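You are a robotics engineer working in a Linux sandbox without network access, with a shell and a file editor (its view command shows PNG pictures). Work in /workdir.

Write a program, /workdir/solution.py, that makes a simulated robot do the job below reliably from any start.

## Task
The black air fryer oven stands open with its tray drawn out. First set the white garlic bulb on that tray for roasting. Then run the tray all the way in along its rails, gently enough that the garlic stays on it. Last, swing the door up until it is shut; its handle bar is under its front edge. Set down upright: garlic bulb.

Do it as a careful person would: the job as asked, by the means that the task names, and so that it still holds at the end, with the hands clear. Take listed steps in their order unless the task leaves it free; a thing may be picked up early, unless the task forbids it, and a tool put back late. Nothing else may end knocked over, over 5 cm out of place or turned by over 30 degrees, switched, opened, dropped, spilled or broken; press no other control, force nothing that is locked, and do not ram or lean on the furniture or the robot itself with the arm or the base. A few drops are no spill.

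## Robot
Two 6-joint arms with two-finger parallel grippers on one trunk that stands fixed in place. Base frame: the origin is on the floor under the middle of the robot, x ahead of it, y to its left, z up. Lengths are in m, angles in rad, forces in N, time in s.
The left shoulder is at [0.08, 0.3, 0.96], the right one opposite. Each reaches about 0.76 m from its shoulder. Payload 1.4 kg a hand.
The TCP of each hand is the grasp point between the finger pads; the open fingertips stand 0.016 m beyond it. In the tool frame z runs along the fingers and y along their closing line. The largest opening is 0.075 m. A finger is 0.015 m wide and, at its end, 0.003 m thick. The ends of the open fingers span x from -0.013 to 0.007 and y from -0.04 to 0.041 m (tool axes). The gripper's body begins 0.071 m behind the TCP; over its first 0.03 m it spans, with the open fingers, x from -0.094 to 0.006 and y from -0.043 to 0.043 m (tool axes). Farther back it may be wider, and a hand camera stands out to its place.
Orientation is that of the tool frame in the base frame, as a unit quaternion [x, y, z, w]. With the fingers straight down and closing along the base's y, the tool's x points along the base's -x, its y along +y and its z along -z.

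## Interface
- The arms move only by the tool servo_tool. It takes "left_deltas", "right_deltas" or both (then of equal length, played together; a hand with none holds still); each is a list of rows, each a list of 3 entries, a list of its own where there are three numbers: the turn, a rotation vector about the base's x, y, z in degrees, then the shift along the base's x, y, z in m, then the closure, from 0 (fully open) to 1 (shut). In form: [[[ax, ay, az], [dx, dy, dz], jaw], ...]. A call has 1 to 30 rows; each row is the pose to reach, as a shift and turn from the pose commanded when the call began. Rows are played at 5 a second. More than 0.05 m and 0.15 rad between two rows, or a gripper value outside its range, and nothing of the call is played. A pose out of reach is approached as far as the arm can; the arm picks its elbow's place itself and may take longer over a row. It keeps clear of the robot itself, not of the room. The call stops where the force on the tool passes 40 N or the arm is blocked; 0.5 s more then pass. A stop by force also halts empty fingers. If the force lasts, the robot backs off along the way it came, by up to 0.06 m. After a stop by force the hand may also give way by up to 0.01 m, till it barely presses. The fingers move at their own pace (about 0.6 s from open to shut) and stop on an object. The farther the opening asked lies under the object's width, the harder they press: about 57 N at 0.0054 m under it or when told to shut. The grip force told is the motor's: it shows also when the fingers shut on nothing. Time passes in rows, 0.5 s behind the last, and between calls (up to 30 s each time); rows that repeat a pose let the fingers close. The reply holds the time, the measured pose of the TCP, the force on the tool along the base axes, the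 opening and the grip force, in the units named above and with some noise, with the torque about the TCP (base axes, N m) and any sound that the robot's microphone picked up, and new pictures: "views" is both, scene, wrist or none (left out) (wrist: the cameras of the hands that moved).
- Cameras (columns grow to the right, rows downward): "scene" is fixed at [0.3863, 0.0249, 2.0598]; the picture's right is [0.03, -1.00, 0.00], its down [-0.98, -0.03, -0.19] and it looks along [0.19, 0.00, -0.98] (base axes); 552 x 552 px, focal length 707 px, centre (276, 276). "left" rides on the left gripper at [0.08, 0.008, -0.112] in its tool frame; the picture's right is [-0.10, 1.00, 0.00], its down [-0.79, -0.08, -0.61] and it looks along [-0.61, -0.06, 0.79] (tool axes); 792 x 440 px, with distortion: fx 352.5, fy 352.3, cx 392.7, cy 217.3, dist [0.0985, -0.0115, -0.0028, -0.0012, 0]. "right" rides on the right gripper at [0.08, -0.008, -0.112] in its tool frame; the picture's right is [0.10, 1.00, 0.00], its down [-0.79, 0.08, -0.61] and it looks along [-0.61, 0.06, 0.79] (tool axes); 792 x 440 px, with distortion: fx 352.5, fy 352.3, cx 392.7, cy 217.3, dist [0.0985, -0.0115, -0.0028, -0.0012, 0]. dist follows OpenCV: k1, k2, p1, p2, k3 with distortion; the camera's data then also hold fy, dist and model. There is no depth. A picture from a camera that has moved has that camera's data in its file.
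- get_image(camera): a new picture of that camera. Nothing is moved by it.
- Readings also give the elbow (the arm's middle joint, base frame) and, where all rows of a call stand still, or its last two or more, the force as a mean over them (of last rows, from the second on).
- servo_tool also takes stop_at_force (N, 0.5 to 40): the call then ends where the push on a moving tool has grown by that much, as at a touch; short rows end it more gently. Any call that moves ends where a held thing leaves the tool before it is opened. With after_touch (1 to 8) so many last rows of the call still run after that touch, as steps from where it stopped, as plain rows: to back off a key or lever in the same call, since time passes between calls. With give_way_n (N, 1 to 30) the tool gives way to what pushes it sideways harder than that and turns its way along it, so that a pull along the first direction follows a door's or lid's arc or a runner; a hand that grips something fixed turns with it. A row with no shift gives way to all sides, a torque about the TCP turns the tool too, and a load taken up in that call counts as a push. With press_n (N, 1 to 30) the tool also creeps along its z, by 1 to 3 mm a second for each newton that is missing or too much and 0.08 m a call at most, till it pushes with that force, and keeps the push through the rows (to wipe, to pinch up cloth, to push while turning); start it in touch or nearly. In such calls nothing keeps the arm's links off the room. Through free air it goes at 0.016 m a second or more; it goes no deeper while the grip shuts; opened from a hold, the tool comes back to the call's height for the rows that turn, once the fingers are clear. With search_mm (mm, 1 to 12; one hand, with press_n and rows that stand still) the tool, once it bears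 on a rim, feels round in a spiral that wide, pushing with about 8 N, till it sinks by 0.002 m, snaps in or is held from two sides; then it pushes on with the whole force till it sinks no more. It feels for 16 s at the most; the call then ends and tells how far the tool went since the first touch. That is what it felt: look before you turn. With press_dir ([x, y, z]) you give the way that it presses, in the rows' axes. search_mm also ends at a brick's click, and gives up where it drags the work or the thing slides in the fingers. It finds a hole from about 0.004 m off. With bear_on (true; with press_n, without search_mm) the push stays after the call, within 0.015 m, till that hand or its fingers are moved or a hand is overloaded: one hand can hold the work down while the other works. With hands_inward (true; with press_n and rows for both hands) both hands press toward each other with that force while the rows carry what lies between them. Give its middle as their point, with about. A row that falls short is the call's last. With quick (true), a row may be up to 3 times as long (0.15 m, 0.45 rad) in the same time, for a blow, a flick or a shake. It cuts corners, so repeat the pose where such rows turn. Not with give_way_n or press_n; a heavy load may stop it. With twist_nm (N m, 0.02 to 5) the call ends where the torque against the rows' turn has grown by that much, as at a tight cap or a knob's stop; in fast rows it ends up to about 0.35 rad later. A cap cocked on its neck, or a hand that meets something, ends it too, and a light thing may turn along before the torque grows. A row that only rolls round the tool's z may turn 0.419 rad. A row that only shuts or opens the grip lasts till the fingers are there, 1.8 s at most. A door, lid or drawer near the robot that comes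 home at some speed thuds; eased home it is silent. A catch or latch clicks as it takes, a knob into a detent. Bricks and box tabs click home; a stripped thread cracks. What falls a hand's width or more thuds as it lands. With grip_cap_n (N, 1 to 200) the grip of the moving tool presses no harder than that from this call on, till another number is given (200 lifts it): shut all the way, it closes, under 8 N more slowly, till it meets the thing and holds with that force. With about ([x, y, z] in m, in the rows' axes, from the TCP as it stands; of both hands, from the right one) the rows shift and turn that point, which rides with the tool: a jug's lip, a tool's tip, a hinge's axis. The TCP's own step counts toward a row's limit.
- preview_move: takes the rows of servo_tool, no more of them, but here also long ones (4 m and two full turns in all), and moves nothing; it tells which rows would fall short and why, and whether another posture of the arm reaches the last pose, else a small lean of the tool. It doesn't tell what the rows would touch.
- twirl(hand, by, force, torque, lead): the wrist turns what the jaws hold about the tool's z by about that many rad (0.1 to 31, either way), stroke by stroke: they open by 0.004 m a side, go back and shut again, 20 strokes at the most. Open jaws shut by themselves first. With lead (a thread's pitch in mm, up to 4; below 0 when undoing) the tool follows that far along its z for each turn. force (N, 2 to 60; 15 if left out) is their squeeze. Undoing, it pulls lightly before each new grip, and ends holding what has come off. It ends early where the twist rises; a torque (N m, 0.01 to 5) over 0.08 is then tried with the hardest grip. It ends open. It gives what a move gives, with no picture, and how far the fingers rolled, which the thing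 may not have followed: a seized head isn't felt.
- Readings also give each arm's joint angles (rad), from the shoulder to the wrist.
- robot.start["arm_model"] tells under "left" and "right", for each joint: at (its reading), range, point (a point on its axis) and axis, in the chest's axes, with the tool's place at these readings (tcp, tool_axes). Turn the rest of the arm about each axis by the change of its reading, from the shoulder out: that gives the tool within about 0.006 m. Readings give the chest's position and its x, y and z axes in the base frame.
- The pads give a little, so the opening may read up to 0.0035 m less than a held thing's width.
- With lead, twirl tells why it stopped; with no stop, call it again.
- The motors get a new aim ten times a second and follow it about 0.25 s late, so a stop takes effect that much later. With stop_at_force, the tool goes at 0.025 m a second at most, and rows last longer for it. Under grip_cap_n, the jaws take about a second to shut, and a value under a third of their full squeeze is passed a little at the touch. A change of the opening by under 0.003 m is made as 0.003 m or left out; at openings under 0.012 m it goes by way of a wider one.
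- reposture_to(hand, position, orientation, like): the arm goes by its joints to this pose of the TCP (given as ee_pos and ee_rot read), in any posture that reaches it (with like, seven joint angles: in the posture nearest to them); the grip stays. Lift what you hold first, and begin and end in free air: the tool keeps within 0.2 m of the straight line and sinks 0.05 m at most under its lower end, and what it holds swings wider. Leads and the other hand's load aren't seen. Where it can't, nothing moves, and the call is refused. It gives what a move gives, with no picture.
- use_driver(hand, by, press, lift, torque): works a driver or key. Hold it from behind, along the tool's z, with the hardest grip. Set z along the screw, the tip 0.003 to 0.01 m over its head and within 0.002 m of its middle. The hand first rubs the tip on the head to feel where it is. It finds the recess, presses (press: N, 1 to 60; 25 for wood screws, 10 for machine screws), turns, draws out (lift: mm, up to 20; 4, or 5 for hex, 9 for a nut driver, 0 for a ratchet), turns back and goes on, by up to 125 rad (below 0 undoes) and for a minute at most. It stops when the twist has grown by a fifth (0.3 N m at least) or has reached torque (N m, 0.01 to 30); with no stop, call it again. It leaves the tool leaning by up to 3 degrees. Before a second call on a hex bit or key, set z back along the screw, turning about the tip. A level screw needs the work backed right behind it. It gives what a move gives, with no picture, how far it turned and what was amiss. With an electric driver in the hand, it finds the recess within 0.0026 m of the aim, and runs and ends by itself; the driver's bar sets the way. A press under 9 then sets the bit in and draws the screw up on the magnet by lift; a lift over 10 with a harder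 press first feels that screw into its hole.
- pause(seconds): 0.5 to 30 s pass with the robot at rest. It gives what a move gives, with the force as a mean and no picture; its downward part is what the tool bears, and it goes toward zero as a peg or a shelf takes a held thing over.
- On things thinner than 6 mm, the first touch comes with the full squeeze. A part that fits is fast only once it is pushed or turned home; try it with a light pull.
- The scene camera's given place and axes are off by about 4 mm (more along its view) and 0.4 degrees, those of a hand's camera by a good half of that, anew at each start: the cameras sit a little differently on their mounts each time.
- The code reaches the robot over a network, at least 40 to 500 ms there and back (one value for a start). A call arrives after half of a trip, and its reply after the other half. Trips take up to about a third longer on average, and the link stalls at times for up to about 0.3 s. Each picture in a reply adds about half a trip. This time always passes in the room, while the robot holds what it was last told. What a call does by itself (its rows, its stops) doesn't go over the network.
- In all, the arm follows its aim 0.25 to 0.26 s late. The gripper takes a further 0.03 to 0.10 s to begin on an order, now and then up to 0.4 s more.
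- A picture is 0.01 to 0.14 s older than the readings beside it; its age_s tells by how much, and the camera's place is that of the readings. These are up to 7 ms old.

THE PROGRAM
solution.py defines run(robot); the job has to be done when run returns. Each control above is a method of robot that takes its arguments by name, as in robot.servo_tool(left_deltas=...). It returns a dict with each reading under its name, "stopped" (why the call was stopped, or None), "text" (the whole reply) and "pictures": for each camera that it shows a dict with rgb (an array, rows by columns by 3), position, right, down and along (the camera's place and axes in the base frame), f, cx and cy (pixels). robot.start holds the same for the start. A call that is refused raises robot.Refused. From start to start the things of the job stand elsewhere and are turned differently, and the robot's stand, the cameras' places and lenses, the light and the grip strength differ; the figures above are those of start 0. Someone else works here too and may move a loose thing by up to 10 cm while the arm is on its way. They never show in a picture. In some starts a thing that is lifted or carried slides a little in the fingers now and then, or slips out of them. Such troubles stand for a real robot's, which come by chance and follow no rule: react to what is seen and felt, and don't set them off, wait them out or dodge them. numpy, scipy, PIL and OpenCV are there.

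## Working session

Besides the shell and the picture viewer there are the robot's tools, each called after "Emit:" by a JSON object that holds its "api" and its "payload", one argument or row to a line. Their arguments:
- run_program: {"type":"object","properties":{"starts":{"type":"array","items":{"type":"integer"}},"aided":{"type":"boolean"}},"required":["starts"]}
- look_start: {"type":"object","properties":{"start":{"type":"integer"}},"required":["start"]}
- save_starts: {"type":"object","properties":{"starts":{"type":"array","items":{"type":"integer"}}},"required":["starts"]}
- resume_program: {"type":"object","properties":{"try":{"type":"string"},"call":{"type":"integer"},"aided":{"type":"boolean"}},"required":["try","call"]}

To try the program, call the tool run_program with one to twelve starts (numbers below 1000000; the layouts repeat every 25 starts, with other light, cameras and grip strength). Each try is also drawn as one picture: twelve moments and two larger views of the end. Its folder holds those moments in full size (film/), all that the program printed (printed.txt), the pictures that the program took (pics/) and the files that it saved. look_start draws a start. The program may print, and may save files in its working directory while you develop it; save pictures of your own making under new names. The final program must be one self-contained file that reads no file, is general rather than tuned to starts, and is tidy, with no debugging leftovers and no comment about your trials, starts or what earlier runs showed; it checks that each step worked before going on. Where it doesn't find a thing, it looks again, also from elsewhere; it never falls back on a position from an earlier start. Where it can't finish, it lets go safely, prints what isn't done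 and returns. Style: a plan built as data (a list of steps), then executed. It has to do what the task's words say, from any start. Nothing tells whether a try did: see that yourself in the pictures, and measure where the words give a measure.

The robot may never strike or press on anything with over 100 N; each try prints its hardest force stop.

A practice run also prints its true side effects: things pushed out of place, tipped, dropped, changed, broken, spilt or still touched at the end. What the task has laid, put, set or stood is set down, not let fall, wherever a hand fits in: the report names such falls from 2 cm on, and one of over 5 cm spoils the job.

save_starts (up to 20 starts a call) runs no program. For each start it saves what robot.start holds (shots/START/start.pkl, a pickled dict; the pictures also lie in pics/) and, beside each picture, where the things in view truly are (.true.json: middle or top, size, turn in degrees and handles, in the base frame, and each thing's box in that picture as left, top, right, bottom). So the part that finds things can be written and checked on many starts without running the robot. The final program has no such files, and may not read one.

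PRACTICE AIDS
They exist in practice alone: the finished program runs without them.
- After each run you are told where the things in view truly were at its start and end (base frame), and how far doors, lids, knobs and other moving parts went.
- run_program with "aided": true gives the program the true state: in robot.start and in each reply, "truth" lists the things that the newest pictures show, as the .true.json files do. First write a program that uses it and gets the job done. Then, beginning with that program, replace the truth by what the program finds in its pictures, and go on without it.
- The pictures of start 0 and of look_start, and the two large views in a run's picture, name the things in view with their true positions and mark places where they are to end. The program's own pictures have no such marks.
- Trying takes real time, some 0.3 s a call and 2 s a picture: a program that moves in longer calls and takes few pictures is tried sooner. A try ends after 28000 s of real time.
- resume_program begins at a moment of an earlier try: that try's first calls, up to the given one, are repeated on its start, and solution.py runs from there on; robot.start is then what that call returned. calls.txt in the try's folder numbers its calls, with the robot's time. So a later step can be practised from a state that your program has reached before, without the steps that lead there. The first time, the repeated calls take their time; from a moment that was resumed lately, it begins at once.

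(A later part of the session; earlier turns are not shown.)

```bash
cd /workdir && for s in 0 13; do sed -n '/door tilt/,$p' runs/008_start$s/notes.txt | sed 's/np.float64//g' | cut -c1-170; done
```

```text
[21] door tilt [0.4 2.7 1.5] off [ 13.9  -1.6 -13.1] 0.6233
[21] [-0.0]
    c21 l t46.9 n1 d[0. 0. 0.] j0.72 -> [464.1 162.5 996.7] F[-1.6, 1.4, 0.9] w0.0209 g0.0  
    c22 l t49.1 n6 d[ 22.8  -3.5 -44.6] j0.72 -> [486.5 156.5 950.1] F[-3.1, -0.9, 2.8] w0.0209 g0.1  
    c23 l t50.2 n1 d[0.4 2.5 2. ] j0.72 -> [488.9 158.3 953.7] F[-0.5, -0.8, 1.8] w0.0209 g0.0  
    c24 l t51.4 n1 d[-2.   0.7 -1.6] j0.72 -> [489.  158.6 953.7] F[-0.7, -0.7, 0.9] w0.0209 g0.2  
    c25 l t52.5 n1 d[-2.1  0.4 -1.6] j0.72 -> [487.4 159.5 952.3] F[1.3, -1.4, 1.9] w0.0209 g0.1  
[26] ease 0.0007 [-267.4   -4.6    6.2]
    c26 l t54.0 n3 d[  0.   0. -14.] j0.72 -> [488.2 159.2 945.5] F[-1.4, -1.2, 3.6] w0.0209 g0.0  
[27] down [-266.3   -5.    -0.4] [ -0.2  23.8 -90.5]
    c27 l t56.0 n5 d[29.3  0.   0. ] j0.72 -> [514.7 159.4 945.2] F[-5.3, 0.1, 1.5] w0.0209 g0.1  
[28] in [-239.7   -4.6   -0.6] [ -0.2  23.4 -90.7] [ 0.5  1.5 -8.4]
    c28 l t57.2 n1 d[4. 0. 0.] j0.72 -> [518.  159.  945.4] F[-4.6, -0.1, 2.3] w0.0209 g0.0  
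[29] in [-236.4   -5.    -0.4] [ -0.2  23.4 -90.7] [ 1.2  1.9 -8.6]
    c29 l t58.3 n1 d[4. 0. 0.] j0.72 -> [519.7 158.8 945.2] F[-8.6, 1.3, 3.3] w0.0209 g0.0  
[30] in [-234.7   -5.1   -0.6] [ -0.3  23.4 -90.6] [ 3.5  2.1 -8.4]
    c30 l t59.4 n1 d[4. 0. 0.] j0.72 -> [521.4 158.6 945.1] F[-14.2, 3.2, 4.8] w0.0209 g0.0  
[31] in [-233.2   -5.4   -0.8] [ -0.7  23.9 -90.5] [ 5.8  2.3 -8.3]
    c31 l t60.6 n1 d[4. 0. 0.] j0.72 -> [526.4 158.  945. ] F[-13.3, 1.9, 4.8] w0.0209 g0.1  
[32] in [-228.2   -5.9   -0.9] [ -0.8  24.  -90.5] [ 4.8  2.9 -8.2]
    c32 l t61.8 n1 d[0. 0. 0.] j1.00 -> [526.4 157.3 946.6] F[-3.2, -0.1, 2.3] w0.0228 g0.0 stopped in row 1 (left hand): the force on the tool passed its limit at 40 N (
    c33 l t63.5 n1 d[0. 0. 0.] j1.00 -> [525.  157.1 942.9] F[0.1, -1.0, -0.3] w0.0137 g57.6  ['stops so far: 1, the hardest at 40 N']
[34] [81.1] [-229.8   -6.9   -3.2]
[34] hold [-1.7  1.8 -0.8]
    c34 l t65.4 n3 d[ 7.9  1.5 34.2] j1.00 -> [525.  156.5 946.2] F[3.1, -0.3, -10.0] w0.0137 g57.0  ['stops so far: 1, the hardest at 40 N']
[35] swing (81, 0, 25, 0.04) ((80.2), (0.2401)) [80.8] [ -1.   25.4 -90.4] [ 9.3  2.3 34.6] 0.2599
    c35 l t67.2 n3 d[ 5.5 -0.  36.6] j1.00 -> [528.6 157.7 974.4] F[3.5, -2.0, -9.0] w0.0137 g56.6  ['stops so far: 1, the hardest at 40 N']
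[36] swing (73, 0, 32, 0.045) ((73.4), (0.2381)) [74.0] [ -0.3  32.9 -90.4] [11.3  1.1 43. ] 0.2199
    c36 l t69.0 n3 d[ 8.8 -0.1 31. ] j1.00 -> [ 535.5  157.6 1003.8] F[-3.2, 0.1, -8.4] w0.0137 g57.2  ['stops so far: 1, the hardest at 40 N']
[37] swing (65, 0, 39, 0.045) ((66.0), (0.2366)) [66.5] [ -0.5  40.7 -90.6] [13.2  1.1 44.6] 0.1699
    c37 l t70.7 n3 d[13.1 -0.1 29.5] j1.00 -> [ 546.4  157.4 1034.2] F[-2.5, 0.6, -9.2] w0.0137 g56.9  ['stops so far: 1, the hardest at 40 N']
[38] swing (57, 0, 46, 0.045) ((58.1), (0.2356)) [58.8] [ -0.3  48.1 -90.6] [15.3  1.2 43.7] 0.1137
    c38 l t72.3 n2 d[10.1 -0.1 17.6] j1.00 -> [ 556.1  157.6 1052.8] F[-10.5, 0.6, -10.0] w0.0137 g57.0  ['stops so far: 1, the hardest at 40 N']
[39] swing (52, 0, 50, 0.045) ((53.0), (0.2344)) [53.7] [  0.1  52.5 -90.3] [15.7  1.  42.6] 0.0784
    c39 l t74.2 n1 d[0. 0. 0.] j1.00 -> [ 556.1  157.6 1053.3] F[-1.4, -1.0, -5.1] w0.0141 g12.9  ['stops so far: 1, the hardest at 40 N']
    c40 l t75.5 n2 d[-15.    0.  -20.7] j1.00 -> [ 551.1  156.3 1053.6] F[4.4, -1.8, 1.2] w0.0141 g12.6  ['stops so far: 1, the hardest at 40 N']
[41] swing (54, 0, 35, 0.025) ((53.5), (0.2388)) [54.0] [ -0.4  36.5 -90.3] [ 5.7  2.3 21.1] 0.1527
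    c41 l t77.3 n3 d[-3.5  0.   2. ] j1.00 -> [ 547.9  157.2 1052. ] F[0.2, 0.0, 0.2] w0.0141 g12.2  ['stops so far: 1, the hardest at 40 N']
[42] swing (54, 0, 20, 0.025) ((54.2), (0.2406)) [54.5] [ -0.8  22.2 -90.1] [ 5.4  1.4 24.8] 0.2075
    c42 l t79.0 n2 d[-2.7 -0.2  5.9] j1.00 -> [ 545.   159.1 1052.4] F[-0.9, -1.9, 1.2] w0.0141 g12.5  ['stops so far: 1, the hardest at 40 N']
[43] swing (54, -3, 8, 0.03) ((54.4), (0.243)) [54.5] [ -2.5  10.7 -89.7] [ 5.6 -0.7 30.3] 0.2396
    c43 l t80.9 n4 d[17.1 -0.4 49.2] j1.00 -> [ 562.9  159.5 1082.8] F[-8.5, 1.9, -4.2] w0.0141 g12.8  ['stops so far: 1, the hardest at 40 N']
[44] swing (46, -6, 6, 0.05) ((46.1), (0.2423)) [46.3] [ -5.4   8.6 -90. ] [ 4.8 -1.4 49. ] 0.2091
    c44 l t82.7 n3 d[19.3 -0.2 21.6] j1.00 -> [ 583.6  159.8 1109.3] F[-3.8, 0.0, -4.5] w0.0141 g12.2  ['stops so far: 1, the hardest at 40 N']
[45] swing (38, -9, 4, 0.045) ((38.1), (0.242)) [38.2] [ -8.4   6.1 -90. ] [ 3.3 -1.9 44.2] 0.1826
    c45 l t84.2 n2 d[22.9 -0.1 13.5] j1.00 -> [ 608.3  158.6 1131.7] F[-10.4, 2.2, -2.8] w0.0137 g11.0  ['stops so far: 1, the hardest at 40 N']
[46] swing (30, -12, 2, 0.035) ((30.2), (0.2406)) [30.2] [-11.7   4.  -89.9] [ 1.5 -0.8 35.3] 0.1552
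    c46 l t86.0 n3 d[26.3 -0.1  9.9] j1.00 -> [ 634.2  160.3 1149.7] F[-11.7, 1.7, -3.3] w0.0137 g10.3  ['stops so far: 1, the hardest at 40 N']
[47] swing (22, -15, 0, 0.025) ((22.7), (0.2394)) [22.8] [-14.4   2.  -89.8] [ 1.9 -2.7 27.2] 0.126
    c47 l t87.8 n3 d[29.5 -0.3  5.9] j1.00 -> [ 662.8  159.4 1164.9] F[-13.4, 2.2, -4.3] w0.0133 g8.8  ['stops so far: 1, the hardest at 40 N']
[48] swing (14, -15, 0, 0.015) ((14.9), (0.2388)) [15.2] [-14.6   1.6 -89.8] [ 2.8 -2.  17.8] 0.0953
    c48 l t89.6 n3 d[31.4 -0.3  1.6] j1.00 -> [ 693.8  158.4 1176.5] F[-12.5, 0.7, -3.8] w0.0133 g9.1  ['stops so far: 1, the hardest at 40 N']
[49] swing (6, -15, 0, 0.005) ((6.9), (0.2384)) [7.4] [-14.6   1.5 -89.7] [ 3.2 -1.3  7.9] 0.0648
    c49 l t91.1 n2 d[16.2 -0.1 -0.9] j1.00 -> [ 709.6  158.3 1180.9] F[-14.2, 2.0, -2.9] w0.0133 g9.1  ['stops so far: 1, the hardest at 40 N']
[50] swing (2, -15, 0, 0.0) ((3.0), (0.2384)) [3.6] [-14.8   1.  -89.7] [ 3.6 -1.3  2.6] 0.0497
    c50 l t92.5 n1 d[3. 0. 0.] j1.00 -> [ 713.3  159.8 1182. ] F[-13.2, 2.0, -3.6] w0.0133 g8.4  ['stops so far: 1, the hardest at 40 N']
[51] push ((2.1), (0.2387)) [2.8] [3.7 1.5 1.1]
    c51 l t93.6 n1 d[3. 0. 0.] j1.00 -> [ 715.9  158.5 1182.4] F[-14.2, 1.8, -4.5] w0.0133 g8.4  ['stops so far: 1, the hardest at 40 N']
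[52] push ((1.4), (0.2385)) [2.1] [ 2.6 -1.3  0.4]
    c52 l t94.8 n1 d[3. 0. 0.] j1.00 -> [ 719.4  159.  1183.5] F[-8.8, 1.3, -3.7] w0.0133 g8.5  ['stops so far: 1, the hardest at 40 N']
[53] push ((0.6), (0.2389)) [1.2] [3.5 0.5 1.1]
    c53 l t96.0 n1 d[3. 0. 0.] j1.00 -> [ 722.2  158.7 1184. ] F[-10.1, 1.1, -3.3] w0.0133 g8.7  ['heard: click', 'stops so far: 1, the hardest at 40 N']
[54] push ((-0.1), (0.2389)) [0.6] [ 2.8 -0.3  0.5]
    c54 l t97.1 n1 d[3. 0. 0.] j1.00 -> [ 724.7  159.3 1184.5] F[-7.8, 0.6, -1.6] w0.0133 g8.4  ['stops so far: 1, the hardest at 40 N']
[55] push ((-0.7), (0.239)) [0.0] [2.5 0.6 0.5]
    c55 l t98.3 n1 d[3. 0. 0.] j1.00 -> [ 725.3  158.5 1184.3] F[-12.3, 2.0, -3.3] w0.0133 g8.2  ['stops so far: 1, the hardest at 40 N']
[56] push ((-0.9), (0.2387)) [-0.0] [ 0.6 -0.8 -0.2]
    c56 l t99.4 n1 d[3. 0. 0.] j1.00 -> [ 726.7  157.8 1183.9] F[-17.1, 2.9, -4.3] w0.0129 g7.6  ['stops so far: 1, the hardest at 40 N']
[57] push ((-1.2), (0.2381)) [-0.0] [ 1.4 -0.7 -0.4]
    c57 l t100.6 n1 d[3. 0. 0.] j1.00 -> [ 729.1  157.5 1184. ] F[-14.2, 2.0, -3.0] w0.0129 g6.0  ['stops so far: 1, the hardest at 40 N']
[58] push ((-1.8), (0.2378)) [-0.0] [ 2.4 -0.3  0.1]
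    c58 l t102.0 n1 d[0. 0. 0.] j0.47 -> [ 730.7  159.7 1185.3] F[-10.7, 1.9, -1.7] w0.0399 g0.1  ['stops so far: 1, the hardest at 40 N']
    c59 l t104.5 n8 d[-67.5  18.3   1.6] j0.47 -> [ 673.5  174.  1171.4] F[10.2, -0.9, 1.8] w0.0399 g0.0  ['stops so far: 1, the hardest at 40 N']
    c60 l t105.8 n1 d[0. 0. 0.] j0.00 -> [ 673.2  174.  1171. ] F[6.1, -1.1, 1.1] w0.0749 g0.0  ['stops so far: 1, the hardest at 40 N']
    c61 l t107.1 n1 d[0. 0. 0.] j0.00 -> [ 673.2  174.  1171. ] F[6.1, -1.4, 0.4] w0.0749 g0.0  ['stops so far: 1, the hardest at 40 N']
[62] shut tilt [-1.2  3.8  0.9] off [ 15.5  -3.2 -14.9] 0.6938
[62] [0.5]
    c62 l t112.5 n19 d[-355.1  108.  -140.2] j0.00 -> [ 314.8  283.9 1040. ] F[2.8, -0.9, 1.2] w0.0749 g0.0  ['stops so far: 1, the hardest at 40 N']
[24] door tilt [-5.4 -1.  -0.1] off [-8.2 -0.2  9.9] 0.5287
[24] [-0.0]
    c24 l t41.1 n1 d[0. 0. 0.] j0.72 -> [425.6  22.6 973.9] F[0.4, 1.1, 0.8] w0.0211 g0.0  
    c25 l t42.9 n6 d[ 26.6 -11.4 -44.8] j0.72 -> [450.2  10.5 927.6] F[-4.2, 3.6, 1.5] w0.0211 g0.1  
    c26 l t43.6 n1 d[2.  0.7 1.5] j0.72 -> [453.   11.6 929. ] F[-3.1, 0.9, 1.7] w0.0211 g0.1  
[27] ease 0.0009 [-267.2   -4.6    5.9]
    c27 l t44.8 n3 d[  0.   0. -14.] j0.72 -> [456.    8.6 921.7] F[-1.1, -0.4, 2.4] w0.0211 g0.1  
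[28] down [-264.    -7.8   -1.3] [  0.1  24.4 -90.7]
    c28 l t46.4 n5 d[27.  0.  0.] j0.72 -> [480.5   8.6 921.2] F[-5.9, 4.0, 0.7] w0.0209 g0.1  
[29] in [-239.5   -7.8   -1.8] [ -0.2  24.3 -90.8] [ 1.4  1.8 -7. ]
    c29 l t47.1 n1 d[4. 0. 0.] j0.72 -> [484.3   8.4 920.9] F[-3.6, 2.0, 1.0] w0.0209 g0.1  
[30] in [-235.7   -8.    -2.1] [ -0.1  24.3 -90.8] [ 1.6  2.  -6.7]
    c30 l t47.9 n1 d[4. 0. 0.] j0.72 -> [486.1   8.4 920.8] F[-8.3, 4.3, 0.4] w0.0209 g0.1  
[31] in [-233.9   -8.    -2.2] [ -0.1  24.3 -90.6] [ 3.8  2.  -6.6]
    c31 l t48.7 n1 d[4. 0. 0.] j0.72 -> [486.4   8.3 920.6] F[-11.1, 5.4, 2.7] w0.0209 g0.0  
[32] in [-233.7   -8.    -2.4] [ -0.1  24.5 -90.3] [ 7.5  2.1 -6.4]
    c32 l t49.5 n1 d[4. 0. 0.] j0.72 -> [489.2   6.8 920.9] F[-9.4, 4.7, 3.2] w0.0211 g0.1  
[33] in [-230.9   -9.5   -2.1] [ -0.2  24.7 -90.2] [ 8.7  3.6 -6.7]
    c33 l t50.2 n1 d[1.9 0.  0. ] j0.72 -> [489.5   6.7 920.8] F[-13.0, 5.5, 4.2] w0.0211 g0.1  
[34] in [-230.6   -9.6   -2.2] [ -0.2  24.7 -90.2] [10.3  3.7 -6.6]
    c34 l t51.0 n1 d[1.6 0.  0. ] j0.72 -> [489.7   6.6 920.9] F[-14.2, 6.4, 5.2] w0.0211 g0.1  
[35] in [-230.4   -9.7   -2.1] [ -0.3  24.7 -90.1] [11.7  3.8 -6.7]
    c35 l t51.8 n1 d[0. 0. 0.] j1.00 -> [488.    6.8 918.3] F[-0.5, -0.3, -0.4] w0.0137 g55.2 stopped in row 1 (left hand): the force on the tool passed its limit at 40 N
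    c36 l t52.6 n1 d[0. 0. 0.] j1.00 -> [487.9   6.6 918.3] F[-2.2, 0.2, 0.3] w0.0137 g55.3  ['stops so far: 1, the hardest at 40 N']
[37] [81.4] [-232.3   -9.8   -4.8]
[37] hold [-4.6 -0.7  0.7]
    c37 l t53.9 n3 d[ 9.3  4.4 37.9] j1.00 -> [488.    7.5 921.3] F[3.8, -8.3, -5.6] w0.0139 g55.3  ['stops so far: 1, the hardest at 40 N']
[38] swing (81, 0, 25, 0.04) ((80.3), (0.2401)) [80.8] [ -1.1  24.7 -89.9] [ 9.3  3.7 34.9] 0.2091
    c38 l t55.1 n3 d[ 5.4  0.  36.9] j1.00 -> [489.1   8.5 953.8] F[-3.7, 0.8, -7.6] w0.0139 g54.7  ['stops so far: 1, the hardest at 40 N']
[39] swing (73, 0, 32, 0.045) ((72.6), (0.2408)) [73.5] [ -1.3  31.4 -89.6] [13.5  2.7 39.3] 0.171
    c39 l t56.3 n3 d[ 8.7  0.  31.3] j1.00 -> [494.3   9.9 988.4] F[-6.6, 2.6, -7.7] w0.0139 g54.9  ['stops so far: 1, the hardest at 40 N']
[40] swing (65, 0, 39, 0.045) ((64.3), (0.2424)) [65.4] [ -0.8  39.1 -89. ] [17.   1.3 36. ] 0.1243
    c40 l t57.5 n3 d[13.   0.  29.8] j1.00 -> [ 505.1   10.4 1023.5] F[-10.6, 5.9, -8.6] w0.0139 g55.7  ['stops so far: 1, the hardest at 40 N']
[41] swing (57, 0, 46, 0.045) ((55.7), (0.2441)) [56.9] [ -0.4  46.4 -88.4] [19.1  0.8 30.7] 0.0725
    c41 l t58.5 n2 d[10.1  0.  17.7] j1.00 -> [ 514.2   10.6 1044.5] F[-13.9, 7.5, -8.9] w0.0139 g55.1  ['stops so far: 1, the hardest at 40 N']
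[42] swing (52, 0, 50, 0.045) ((50.3), (0.2454)) [51.6] [  0.5  50.7 -87.6] [20.1  0.6 27.5] 0.0402
    c42 l t59.9 n1 d[0. 0. 0.] j1.00 -> [ 514.1   10.6 1044.8] F[-3.3, -0.2, -1.7] w0.0144 g13.9  ['stops so far: 1, the hardest at 40 N']
    c43 l t61.3 n2 d[-14.8   0.  -21.4] j1.00 -> [ 514.7    8.9 1038.1] F[2.6, -3.8, 2.6] w0.0144 g9.3  ['stops so far: 1, the hardest at 40 N']
[44] swing (54, 0, 35, 0.025) ((51.5), (0.242)) [52.1] [ -0.5  34.4 -89. ] [ 4.8  2.3 12.5] 0.1101
    c44 l t62.5 n3 d[-3.1  0.   1.4] j1.00 -> [ 516.     8.  1033.5] F[6.5, -8.5, -0.3] w0.0146 g11.3  ['stops so far: 1, the hardest at 40 N']
[45] swing (54, 0, 20, 0.025) ((52.3), (0.2389)) [52.6] [ -1.1  19.1 -89.1] [ 0.4  3.2 18.5] 0.1668
    c45 l t64.1 n2 d[-2.3 -0.1  5.5] j1.00 -> [ 513.2    6.6 1026.8] F[6.5, -5.2, -2.8] w0.0156 g12.3  ['stops so far: 1, the hardest at 40 N']
[46] swing (54, -3, 8, 0.03) ((54.0), (0.2385)) [53.8] [ -4.7   8.5 -87.5] [ 0.9  4.5 30.7] 0.2064
    c46 l t65.5 n4 d[17.2 -0.1 49.1] j1.00 -> [ 526.1    7.  1050.3] F[-5.2, 0.8, -7.0] w0.0163 g12.2  ['stops so far: 1, the hardest at 40 N']
[47] swing (46, -6, 6, 0.05) ((47.6), (0.2386)) [47.5] [ -7.1   7.1 -85.7] [ 5.1  4.  56.3] 0.1855
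    c47 l t66.8 n3 d[19.4  0.1 21.6] j1.00 -> [ 543.6    7.5 1075.4] F[-4.8, 1.0, -3.3] w0.0163 g11.7  ['stops so far: 1, the hardest at 40 N']
[48] swing (38, -9, 4, 0.045) ((40.2), (0.2391)) [39.9] [-10.4   6.3 -86.2] [ 7.   3.6 52.7] 0.1655
    c48 l t67.9 n2 d[23.   0.2 13.4] j1.00 -> [ 567.9    7.2 1101. ] F[-5.0, -0.1, -4.7] w0.0156 g8.5  ['stops so far: 1, the hardest at 40 N']
[49] swing (30, -12, 2, 0.035) ((31.8), (0.2393)) [31.2] [-13.2   3.8 -87.5] [ 5.7  4.  40.6] 0.144
    c49 l t69.1 n3 d[26.4  0.2  9.8] j1.00 -> [ 595.8    7.  1121.3] F[-9.5, 3.7, -4.1] w0.0154 g6.4  ['stops so far: 1, the hardest at 40 N']
[50] swing (22, -15, 0, 0.025) ((23.5), (0.2381)) [22.9] [-16.1   1.7 -88.3] [ 4.1  4.4 30.1] 0.1203
    c50 l t70.4 n3 d[29.5  0.   5.9] j1.00 -> [ 624.5    6.7 1136.8] F[-10.1, 3.8, -3.1] w0.0151 g5.9  ['stops so far: 1, the hardest at 40 N']
[51] swing (14, -15, 0, 0.015) ((15.6), (0.2373)) [15.2] [-16.1   1.6 -88.5] [ 4.9  4.7 20.5] 0.0917
    c51 l t72.1 n3 d[31.4  0.   1.6] j1.00 -> [ 656.1    6.3 1148.9] F[-8.3, 2.6, -2.7] w0.0149 g9.8  ['stops so far: 1, the hardest at 40 N']
[52] swing (6, -15, 0, 0.005) ((7.4), (0.2368)) [7.4] [-16.1   1.2 -89.3] [ 4.8  5.1 10. ] 0.0631
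    c52 l t73.1 n2 d[16.2  0.  -0.9] j1.00 -> [ 672.5    6.  1153.3] F[-9.0, 3.4, -3.0] w0.0146 g9.2  ['stops so far: 1, the hardest at 40 N']
[53] swing (2, -15, 0, 0.0) ((3.3), (0.2366)) [3.3] [-15.7   0.8 -89.7] [4.6 5.4 4.8] 0.0489
    c53 l t73.9 n1 d[3. 0. 0.] j1.00 -> [ 676.1    6.  1154. ] F[-11.3, 4.1, -4.7] w0.0146 g9.3  ['stops so far: 1, the hardest at 40 N']
[54] push ((2.4), (0.2364)) [2.4] [3.6 0.  0.7]
    c54 l t74.7 n1 d[3. 0. 0.] j1.00 -> [ 679.6    6.  1155. ] F[-6.5, 1.8, -3.1] w0.0146 g8.8  ['stops so far: 1, the hardest at 40 N']
[55] push ((1.6), (0.2367)) [1.5] [3.5 0.  1. ]
    c55 l t75.5 n1 d[3. 0. 0.] j1.00 -> [ 682.3    6.1 1155.5] F[-5.9, 1.2, -2.5] w0.0146 g8.4  ['stops so far: 1, the hardest at 40 N']
[56] push ((0.9), (0.2366)) [0.9] [2.7 0.1 0.5]
    c56 l t76.2 n1 d[3. 0. 0.] j1.00 -> [ 685.     6.  1155.9] F[-12.2, 4.8, -4.4] w0.0146 g8.5  ['heard: click', 'stops so far: 1, the hardest at 40 N']
[57] push ((0.2), (0.2365)) [0.3] [ 2.7 -0.1  0.4]
    c57 l t77.0 n1 d[3. 0. 0.] j1.00 -> [ 686.1    6.  1156.2] F[-12.3, 4.2, -3.8] w0.0146 g9.0  ['stops so far: 1, the hardest at 40 N']
[58] push ((-0.0), (0.2366)) [-0.0] [1.1 0.  0.3]
    c58 l t77.8 n1 d[3. 0. 0.] j1.00 -> [ 686.4    6.2 1156.2] F[-16.4, 6.2, -3.5] w0.0146 g9.2  ['stops so far: 1, the hardest at 40 N']
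[59] push ((-0.1), (0.2365)) [-0.0] [0.3 0.2 0. ]
    c59 l t78.5 n1 d[3. 0. 0.] j1.00 -> [ 687.7    5.6 1155.8] F[-25.9, 10.4, -6.6] w0.0149 g10.9  ['stops so far: 1, the hardest at 40 N']
[60] push ((-0.4), (0.2359)) [-0.0] [ 1.3 -0.6 -0.4]
    c60 l t79.3 n1 d[3. 0. 0.] j1.00 -> [ 690.6    4.5 1156. ] F[-21.3, 7.8, -6.7] w0.0149 g10.6  ['stops so far: 1, the hardest at 40 N']
[61] push ((-1.1), (0.2356)) [-0.0] [ 2.9 -1.1  0.2]
    c61 l t80.3 n1 d[0. 0. 0.] j0.47 -> [ 697.4    8.2 1157.4] F[-5.2, 1.4, -0.6] w0.0401 g0.1  ['stops so far: 1, the hardest at 40 N']
    c62 l t82.3 n7 d[-67.3  19.2   0.4] j0.47 -> [ 639.1   31.5 1150.8] F[6.6, -1.8, 2.2] w0.0401 g0.0  ['stops so far: 1, the hardest at 40 N']
    c63 l t83.2 n1 d[0. 0. 0.] j0.00 -> [ 639.    31.4 1150.6] F[5.5, -1.9, 0.3] w0.0749 g0.1  ['stops so far: 1, the hardest at 40 N']
    c64 l t84.0 n1 d[0. 0. 0.] j0.00 -> [ 638.9   31.4 1150.6] F[4.5, -2.4, 1.3] w0.0749 g0.1  ['stops so far: 1, the hardest at 40 N']
[65] shut tilt [-3.6 -1.6 -1.8] off [-11.7   2.4  14.6] 0.7183
[65] [0.2]
    c65 l t88.8 n20 d[-292.1  247.  -143.1] j0.00 -> [ 342.9  277.5 1013.1] F[0.9, -0.5, -0.3] w0.0749 g0.0  ['stops so far: 1, the hardest at 40 N']
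```

```bash
cd /workdir/dev && ls -la . ../runs && cat p1_base.py && cat p3_hand.py
```

```text
.:
total 148
drwxr-xr-x 2 agent agent  4096 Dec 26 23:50 .
drwxr-xr-x 7 agent agent  4096 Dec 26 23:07 ..
-rw-r--r-- 1 agent agent   506 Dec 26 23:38 build.py
-rw-r--r-- 1 agent agent   384 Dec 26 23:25 c1.py
-rw-r--r-- 1 agent agent  1780 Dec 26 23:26 c2.py
-rw-r--r-- 1 agent agent   361 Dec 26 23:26 c3.py
-rw-r--r-- 1 agent agent   573 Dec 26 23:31 c4.py
-rw-r--r-- 1 agent agent   856 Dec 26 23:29 c5.py
-rw-r--r-- 1 agent agent   461 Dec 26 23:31 c6.py
-rw-r--r-- 1 agent agent  1612 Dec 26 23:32 c7.py
-rw-r--r-- 1 agent agent   652 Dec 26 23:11 crop.py
-rw-r--r-- 1 agent agent  2394 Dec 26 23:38 dbg.py
-rw-r--r-- 1 agent agent   724 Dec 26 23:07 e1.py
-rw-r--r-- 1 agent agent  1266 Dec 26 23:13 e2.py
-rw-r--r-- 1 agent agent  3874 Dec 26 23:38 e3.py
-rw-r--r-- 1 agent agent  4353 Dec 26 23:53 e4.py
-rw-r--r-- 1 agent agent  1601 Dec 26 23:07 kin.py
-rw-r--r-- 1 agent agent   471 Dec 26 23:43 lg.py
-rw-r--r-- 1 agent agent   880 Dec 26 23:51 lg2.py
-rw-r--r-- 1 agent agent  1747 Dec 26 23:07 lib0.py
-rw-r--r-- 1 agent agent   626 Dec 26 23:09 mont.py
-rw-r--r-- 1 agent agent  4709 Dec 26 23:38 p1_base.py
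-rw-r--r-- 1 agent agent 14896 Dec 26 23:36 p2_vision.py
-rw-r--r-- 1 agent agent  6584 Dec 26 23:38 p3_hand.py
-rw-r--r-- 1 agent agent   716 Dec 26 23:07 t1.py
-rw-r--r-- 1 agent agent  1321 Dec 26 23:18 t2.py
-rw-r--r-- 1 agent agent  2271 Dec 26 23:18 t3.py
-rw-r--r-- 1 agent agent   740 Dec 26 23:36 t4.py
-rw-r--r-- 1 agent agent  1400 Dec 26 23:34 t5.py
-rw-r--r-- 1 agent agent  1755 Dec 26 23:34 tv.py
-rw-r--r-- 1 agent agent  2009 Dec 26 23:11 vis0.py

../runs:
total 68
drwxr-xr-x 17 agent agent 4096 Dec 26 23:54 .
drwxr-xr-x  7 agent agent 4096 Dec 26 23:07 ..
drwxr-xr-x  3 agent agent 4096 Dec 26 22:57 002_start1
drwxr-xr-x  4 agent agent 4096 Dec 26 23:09 004_start0
drwxr-xr-x  4 agent agent 4096 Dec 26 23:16 005_start0
drwxr-xr-x  4 agent agent 4096 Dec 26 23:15 005_start13
drwxr-xr-x  4 agent agent 4096 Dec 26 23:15 005_start14
drwxr-xr-x  4 agent agent 4096 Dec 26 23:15 005_start18
drwxr-xr-x  4 agent agent 4096 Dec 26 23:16 005_start19
drwxr-xr-x  4 agent agent 4096 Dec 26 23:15 005_start21
drwxr-xr-x  4 agent agent 4096 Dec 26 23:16 005_start6
drwxr-xr-x  4 agent agent 4096 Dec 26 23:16 005_start7
drwxr-xr-x  4 agent agent 4096 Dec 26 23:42 006_start0
drwxr-xr-x  4 agent agent 4096 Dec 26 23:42 006_start13
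drwxr-xr-x  4 agent agent 4096 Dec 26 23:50 007_start0
drwxr-xr-x  4 agent agent 4096 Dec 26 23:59 008_start0
drwxr-xr-x  4 agent agent 4096 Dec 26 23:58 008_start13
"""Set the garlic on the air fryer's tray, run the tray in and shut the door.

The scene camera gives the layout. The hands are read several degrees and
millimetres off, so before each fine move a hand's own camera corrects it: its
turn from the kitchen's straight edges, its place from the outline of the oven
or of the garlic.
"""
from collections import namedtuple
from dataclasses import dataclass, field
from itertools import product

import cv2
import numpy as np
from scipy import ndimage
from scipy.optimize import least_squares, minimize
from scipy.spatial.transform import Rotation

X, Y, Z = np.eye(3)

# Sizes of the things (m). Oven axes: from the counter under the middle of the
# hinge, x into the oven, y to the left, z up.
COUNTER_Z = 0.914
HINGE_Z = 0.020
DOOR_OPEN = np.radians(81.8)
DOOR_LENGTH, DOOR_HALF_WIDTH = 0.254, 0.174
DOOR_INNER, DOOR_OUTER = -0.003, 0.008
WINDOW_TOP, WINDOW_HALF_WIDTH = 0.224, 0.144
BAR_ALONG, BAR_OUT, BAR_HALF_LENGTH, BAR_RADIUS = 0.2363, 0.043, 0.0995, 0.0065
TRAY_FRONT, TRAY_DEPTH, TRAY_HALF_WIDTH, TRAY_TRAVEL = -0.148, 0.243, 0.1525, 0.17
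TRAY_BOTTOM, TRAY_FLOOR, TRAY_RIM = 0.076, 0.079, 0.094
OVEN_DEPTH, OVEN_HEIGHT = 0.33, 0.39
GARLIC_RINGS = np.array([[0.012, 0.0], [0.025, 0.013], [0.024, 0.028],
                         [0.0065, 0.044], [0.003, 0.057]])
GARLIC_WAIST = 0.021

FULL_OPENING = 0.075
GRIP_FORCE = 20

# The edges of a finger that its camera sees, in tool axes, y from the pad's face.
FINGER_LINES = ([[0.0037, 0.0047, 0.018], [0.0037, 0.0076, -0.002], [0.0037, 0.019, -0.032],
                 [0.0037, 0.026, -0.049], [0.0037, 0.025, -0.058]],
                [[-0.0113, 0.0, 0.01], [-0.0382, 0.0, -0.03]])


Pose = namedtuple("Pose", "position axes")
Bulb = namedtuple("Bulb", "waist axis match", defaults=(Z, 0.0))


class Trouble(Exception):
    """A step that cannot be completed."""


def unit(v):
    return v / np.linalg.norm(v, axis=-1, keepdims=True)


def turn(vector):
    return Rotation.from_rotvec(vector).as_matrix()


def turn_vector(matrix):
    return Rotation.from_matrix(matrix).as_rotvec()


def grid(*axes):
    return np.stack(np.meshgrid(*axes, indexing="ij"), -1).reshape(-1, len(axes))


def span(limit, step):
    return step * np.arange(-round(limit / step), round(limit / step) + 1)


def heading(v):
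    return np.degrees(np.arctan2(v[1], v[0]))


def attitude(yaw, pitch, roll=0.0):
    """Tool axes for fingers that point along yaw and down by pitch (degrees)."""
    angles = np.stack(np.broadcast_arrays(yaw, pitch, roll), -1)
    return Rotation.from_euler("ZYX", angles, degrees=True).as_matrix() @ np.array([-Z, Y, X]).T


def finger_shape(side, opening):
    """Corners of one finger, in tool axes."""
    return np.array([[x, side * (opening / 2 + t), z]
                     for z, back, thickness in ((0.016, 0.005, 0.004), (0.0, 0.018, 0.007), (-0.05, 0.052, 0.026),
                                                (-0.068, 0.052, 0.025))
                     for x in (0.005, -back) for t in (0.0, thickness)])


@dataclass
class Oven:
    origin: np.ndarray
    yaw: float = 0.0
    door: float = DOOR_OPEN
    tray_in: float = 0.0

    @property
    def axes(self):
        return turn(self.yaw * Z)

    def world(self, points):
        return self.origin + np.asarray(points, float) @ self.axes.T

    def local(self, points):
        return (np.asarray(points, float) - self.origin) @ self.axes

    def on_door(self, along, y, out, angle=None):
        """The point so far up the door from its hinge and out from its plane."""
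        angle = self.door if angle is None else angle
        s, c = np.sin(angle), np.cos(angle)
        return self.world([-along * s - out * c, y, HINGE_Z + along * c - out * s])

    def on_tray(self, back, y, z):
        """The point so far behind the tray's front rim."""
        return self.world([TRAY_FRONT + self.tray_in + back, y, z])

    def floor_at(self, point):
        """The height of what lies under a point: the tray, the open door or the counter."""
        x, y, _ = self.local(point)
        if 0 < x - TRAY_FRONT - self.tray_in < TRAY_DEPTH and abs(y) < TRAY_HALF_WIDTH:
            return COUNTER_Z + TRAY_FLOOR
        if -DOOR_LENGTH < x < 0 and abs(y) < DOOR_HALF_WIDTH:
            return self.on_door(-x, y, DOOR_INNER)[2]
        return COUNTER_Z

    def resting(self, eye, seen):
        """Where on a line of sight the waist of a garlic rests."""
        points = (eye + (seen - eye) * (COUNTER_Z + GARLIC_WAIST + height - eye[2]) / (seen[2] - eye[2])
                  for height in np.linspace(TRAY_FLOOR, 0, 80))
        return next(point for point in points if point[2] - GARLIC_WAIST < self.floor_at(point) + 1e-4)


# ---------------------------------------------------------------- hands

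def block(low, high, count):
    return grid(*[np.linspace(*limits, n) for *limits, n in zip(low, high, count)])


def hand_shape(opening):
    """Points on the fingers, the gripper's body, the camera and the wrist, in tool axes."""
    fingers = np.concatenate([finger_shape(side, opening).reshape(4, 4, 3) for side in (-1, 1)], 1)
    return np.concatenate([fingers.reshape(-1, 3), (fingers[1] + fingers[2]) / 2,
                           block((-0.094, -0.043, -0.1), (0.006, 0.043, -0.071), (3, 4, 2)),
                           block((0.03, 0, -0.115), (0.06, 0, -0.115), (2, 1, 1)),
                           block((0.08, -0.02, -0.126), (0.106, 0.02, -0.108), (2, 3, 2)),
                           block((-0.085, -0.04, -0.26), (0.0, 0.04, -0.13), (2, 3, 5))])


class Hand:
    """One arm, moved in the scene camera's frame with the errors of its readings taken out."""
    WRIST = np.array([-0.044, 0.0, -0.166])
    WRIST_LINK = 0.074

    def __init__(self, robot, name):
        self.robot, self.name, self.reply = robot, name, robot.start
        self.aim = self.reading
        self.closure = 0.0
        self.tilt, self.offset, self.doubt = np.zeros(3), np.zeros(3), np.radians(3.5)
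        joints = np.array(robot.start["arm_model"][name]["point"]) + robot.start["chest position"]
        self.column = np.r_[joints[0, :2], joints[1, 2]]
        self.shoulder_out = np.linalg.norm(joints[1] - self.column)
        self.length = np.linalg.norm(joints[3] - joints[1]) + np.linalg.norm(joints[4] - joints[3])
        view = View(robot.start["pictures"][name])
        view.move(self.aim.axes.T, self.aim.position, -self.aim.position)
        self.mount = -align_edges(view, finger_edges(self.opening), (0.007, 0.007, 0.009), 0.001)[0]

    @property
    def reading(self):
        return Pose(np.array(self.reply[f"{self.name}_ee_pos"]),
                    Rotation.from_quat(self.reply[f"{self.name}_ee_rot"]).as_matrix())

    @property
    def position(self):
        return self.reading.position + self.offset

    @property
    def axes(self):
        return turn(self.tilt) @ self.reading.axes

    @property
    def opening(self):
        return self.reply[f"{self.name}_gripper_width"]

    def spare_reach(self, position, axes):
        """How much farther the arm could stretch at these poses."""
        wrist = position + axes @ self.WRIST - self.column
        outward = unit(wrist * [1, 1, 0])
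        side, fingers = np.cross(Z, outward), axes[..., 2]
        link = unit(fingers - side * (side * fingers).sum(-1, keepdims=True))
        return self.length - np.linalg.norm(wrist - self.WRIST_LINK * link - self.shoulder_out * outward, axis=-1)

    def play(self, aims, **options):
        """Command these poses, one a row. True if the arm got through them."""
        for first in range(0, len(aims), 30):
            part = aims[first:first + 30]
            rows = [[np.degrees(turn_vector(aim.axes @ self.aim.axes.T)).tolist(),
                     (aim.position - self.aim.position).tolist(), self.closure] for aim in part]
            self.reply = self.robot.servo_tool(**{f"{self.name}_deltas": rows}, **options)
            self.aim = part[-1]
            if self.reply["stopped"] or "out of reach" in self.reply["text"]:
                self.aim = self.reading
                return False
        return True

    def path(self, goals, speed):
        aims, start = [], self.aim
        for goal in goals:
            shift, twist = goal.position - start.position, turn_vector(goal.axes @ start.axes.T)
            rows = int(np.ceil(max(np.linalg.norm(shift) / (0.2 * speed), np.linalg.norm(twist) / 0.12, 1)))
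            aims += [Pose(start.position + part * shift, turn(part * twist) @ start.axes)
                     for part in np.arange(1, rows + 1) / rows]
            start = goal
        return aims

    def go(self, *poses, speed=0.15, **options):
        """Move through poses in straight lines."""
        goals = [Pose(position - self.offset, turn(-self.tilt) @ axes) for position, axes in poses]
        return self.play(self.path(goals, speed), **options)

    def nudge(self, shift, twist=np.zeros(3), speed=0.05, **options):
        """Move on from the commanded pose, keeping the lead that overcomes the joints' friction."""
        goal = Pose(self.aim.position + shift, turn(twist) @ self.aim.axes)
        return self.play(self.path([goal], speed), **options)

    def ease(self, position, axes, within=0.0015):
        """Bring the tool itself, which trails its command, to a pose close by. Gives what is left."""
        for _ in range(4):
            shift, twist = position - self.position, turn_vector(axes @ self.axes.T)
            if np.linalg.norm(shift) < within and np.linalg.norm(twist) < 0.025:
                break
            if not self.nudge(shift, twist) or np.linalg.norm(self.aim.position - self.reading.position) > 0.02:
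                break
        return np.linalg.norm(position - self.position)

    def grip(self, opening, force=GRIP_FORCE, rows=3):
        """Move the fingers, evenly over some rows."""
        for closure in np.linspace(self.closure, 1 - opening / FULL_OPENING, rows + 1)[1:]:
            self.closure = float(closure)
            self.play([self.aim], grip_cap_n=force)

    def hide_in(self, view):
        """Leave the whole arm out of the scene picture's fits."""
        shape = self.position + hand_shape(self.opening) @ self.axes.T
        for part in (shape[:40], shape[40:64], shape[64:78], shape[78:]):
            view.hide(part, 4)
        wrist = self.position + self.axes @ self.WRIST
        view.hide(np.concatenate([end + block([-0.04] * 3, [0.04] * 3, [2] * 3)
                                  for end in (wrist, self.reply[f"{self.name}_elbow"])]), 4)

    def look(self, room, views="wrist"):
        """A picture by the hand's camera, after the hand's turn has been corrected by it."""
        self.play([self.aim], views=views)
        position, axes = self.reading
        view = View(self.reply["pictures"][self.name])
        view.move(np.eye(3), position, axes @ self.mount)
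        for part in (finger_shape(-1, self.opening), finger_shape(1, self.opening),
                     block((-0.09, -0.05, -0.1), (0.006, 0.05, -0.062), (2, 2, 2))):
            view.hide(position + part @ axes.T, 5)
        self.tilt, self.doubt = room_tilt(view, room, self.tilt, self.doubt), np.radians(2)
        view.move(turn(self.tilt), position, self.offset)
        return view
```

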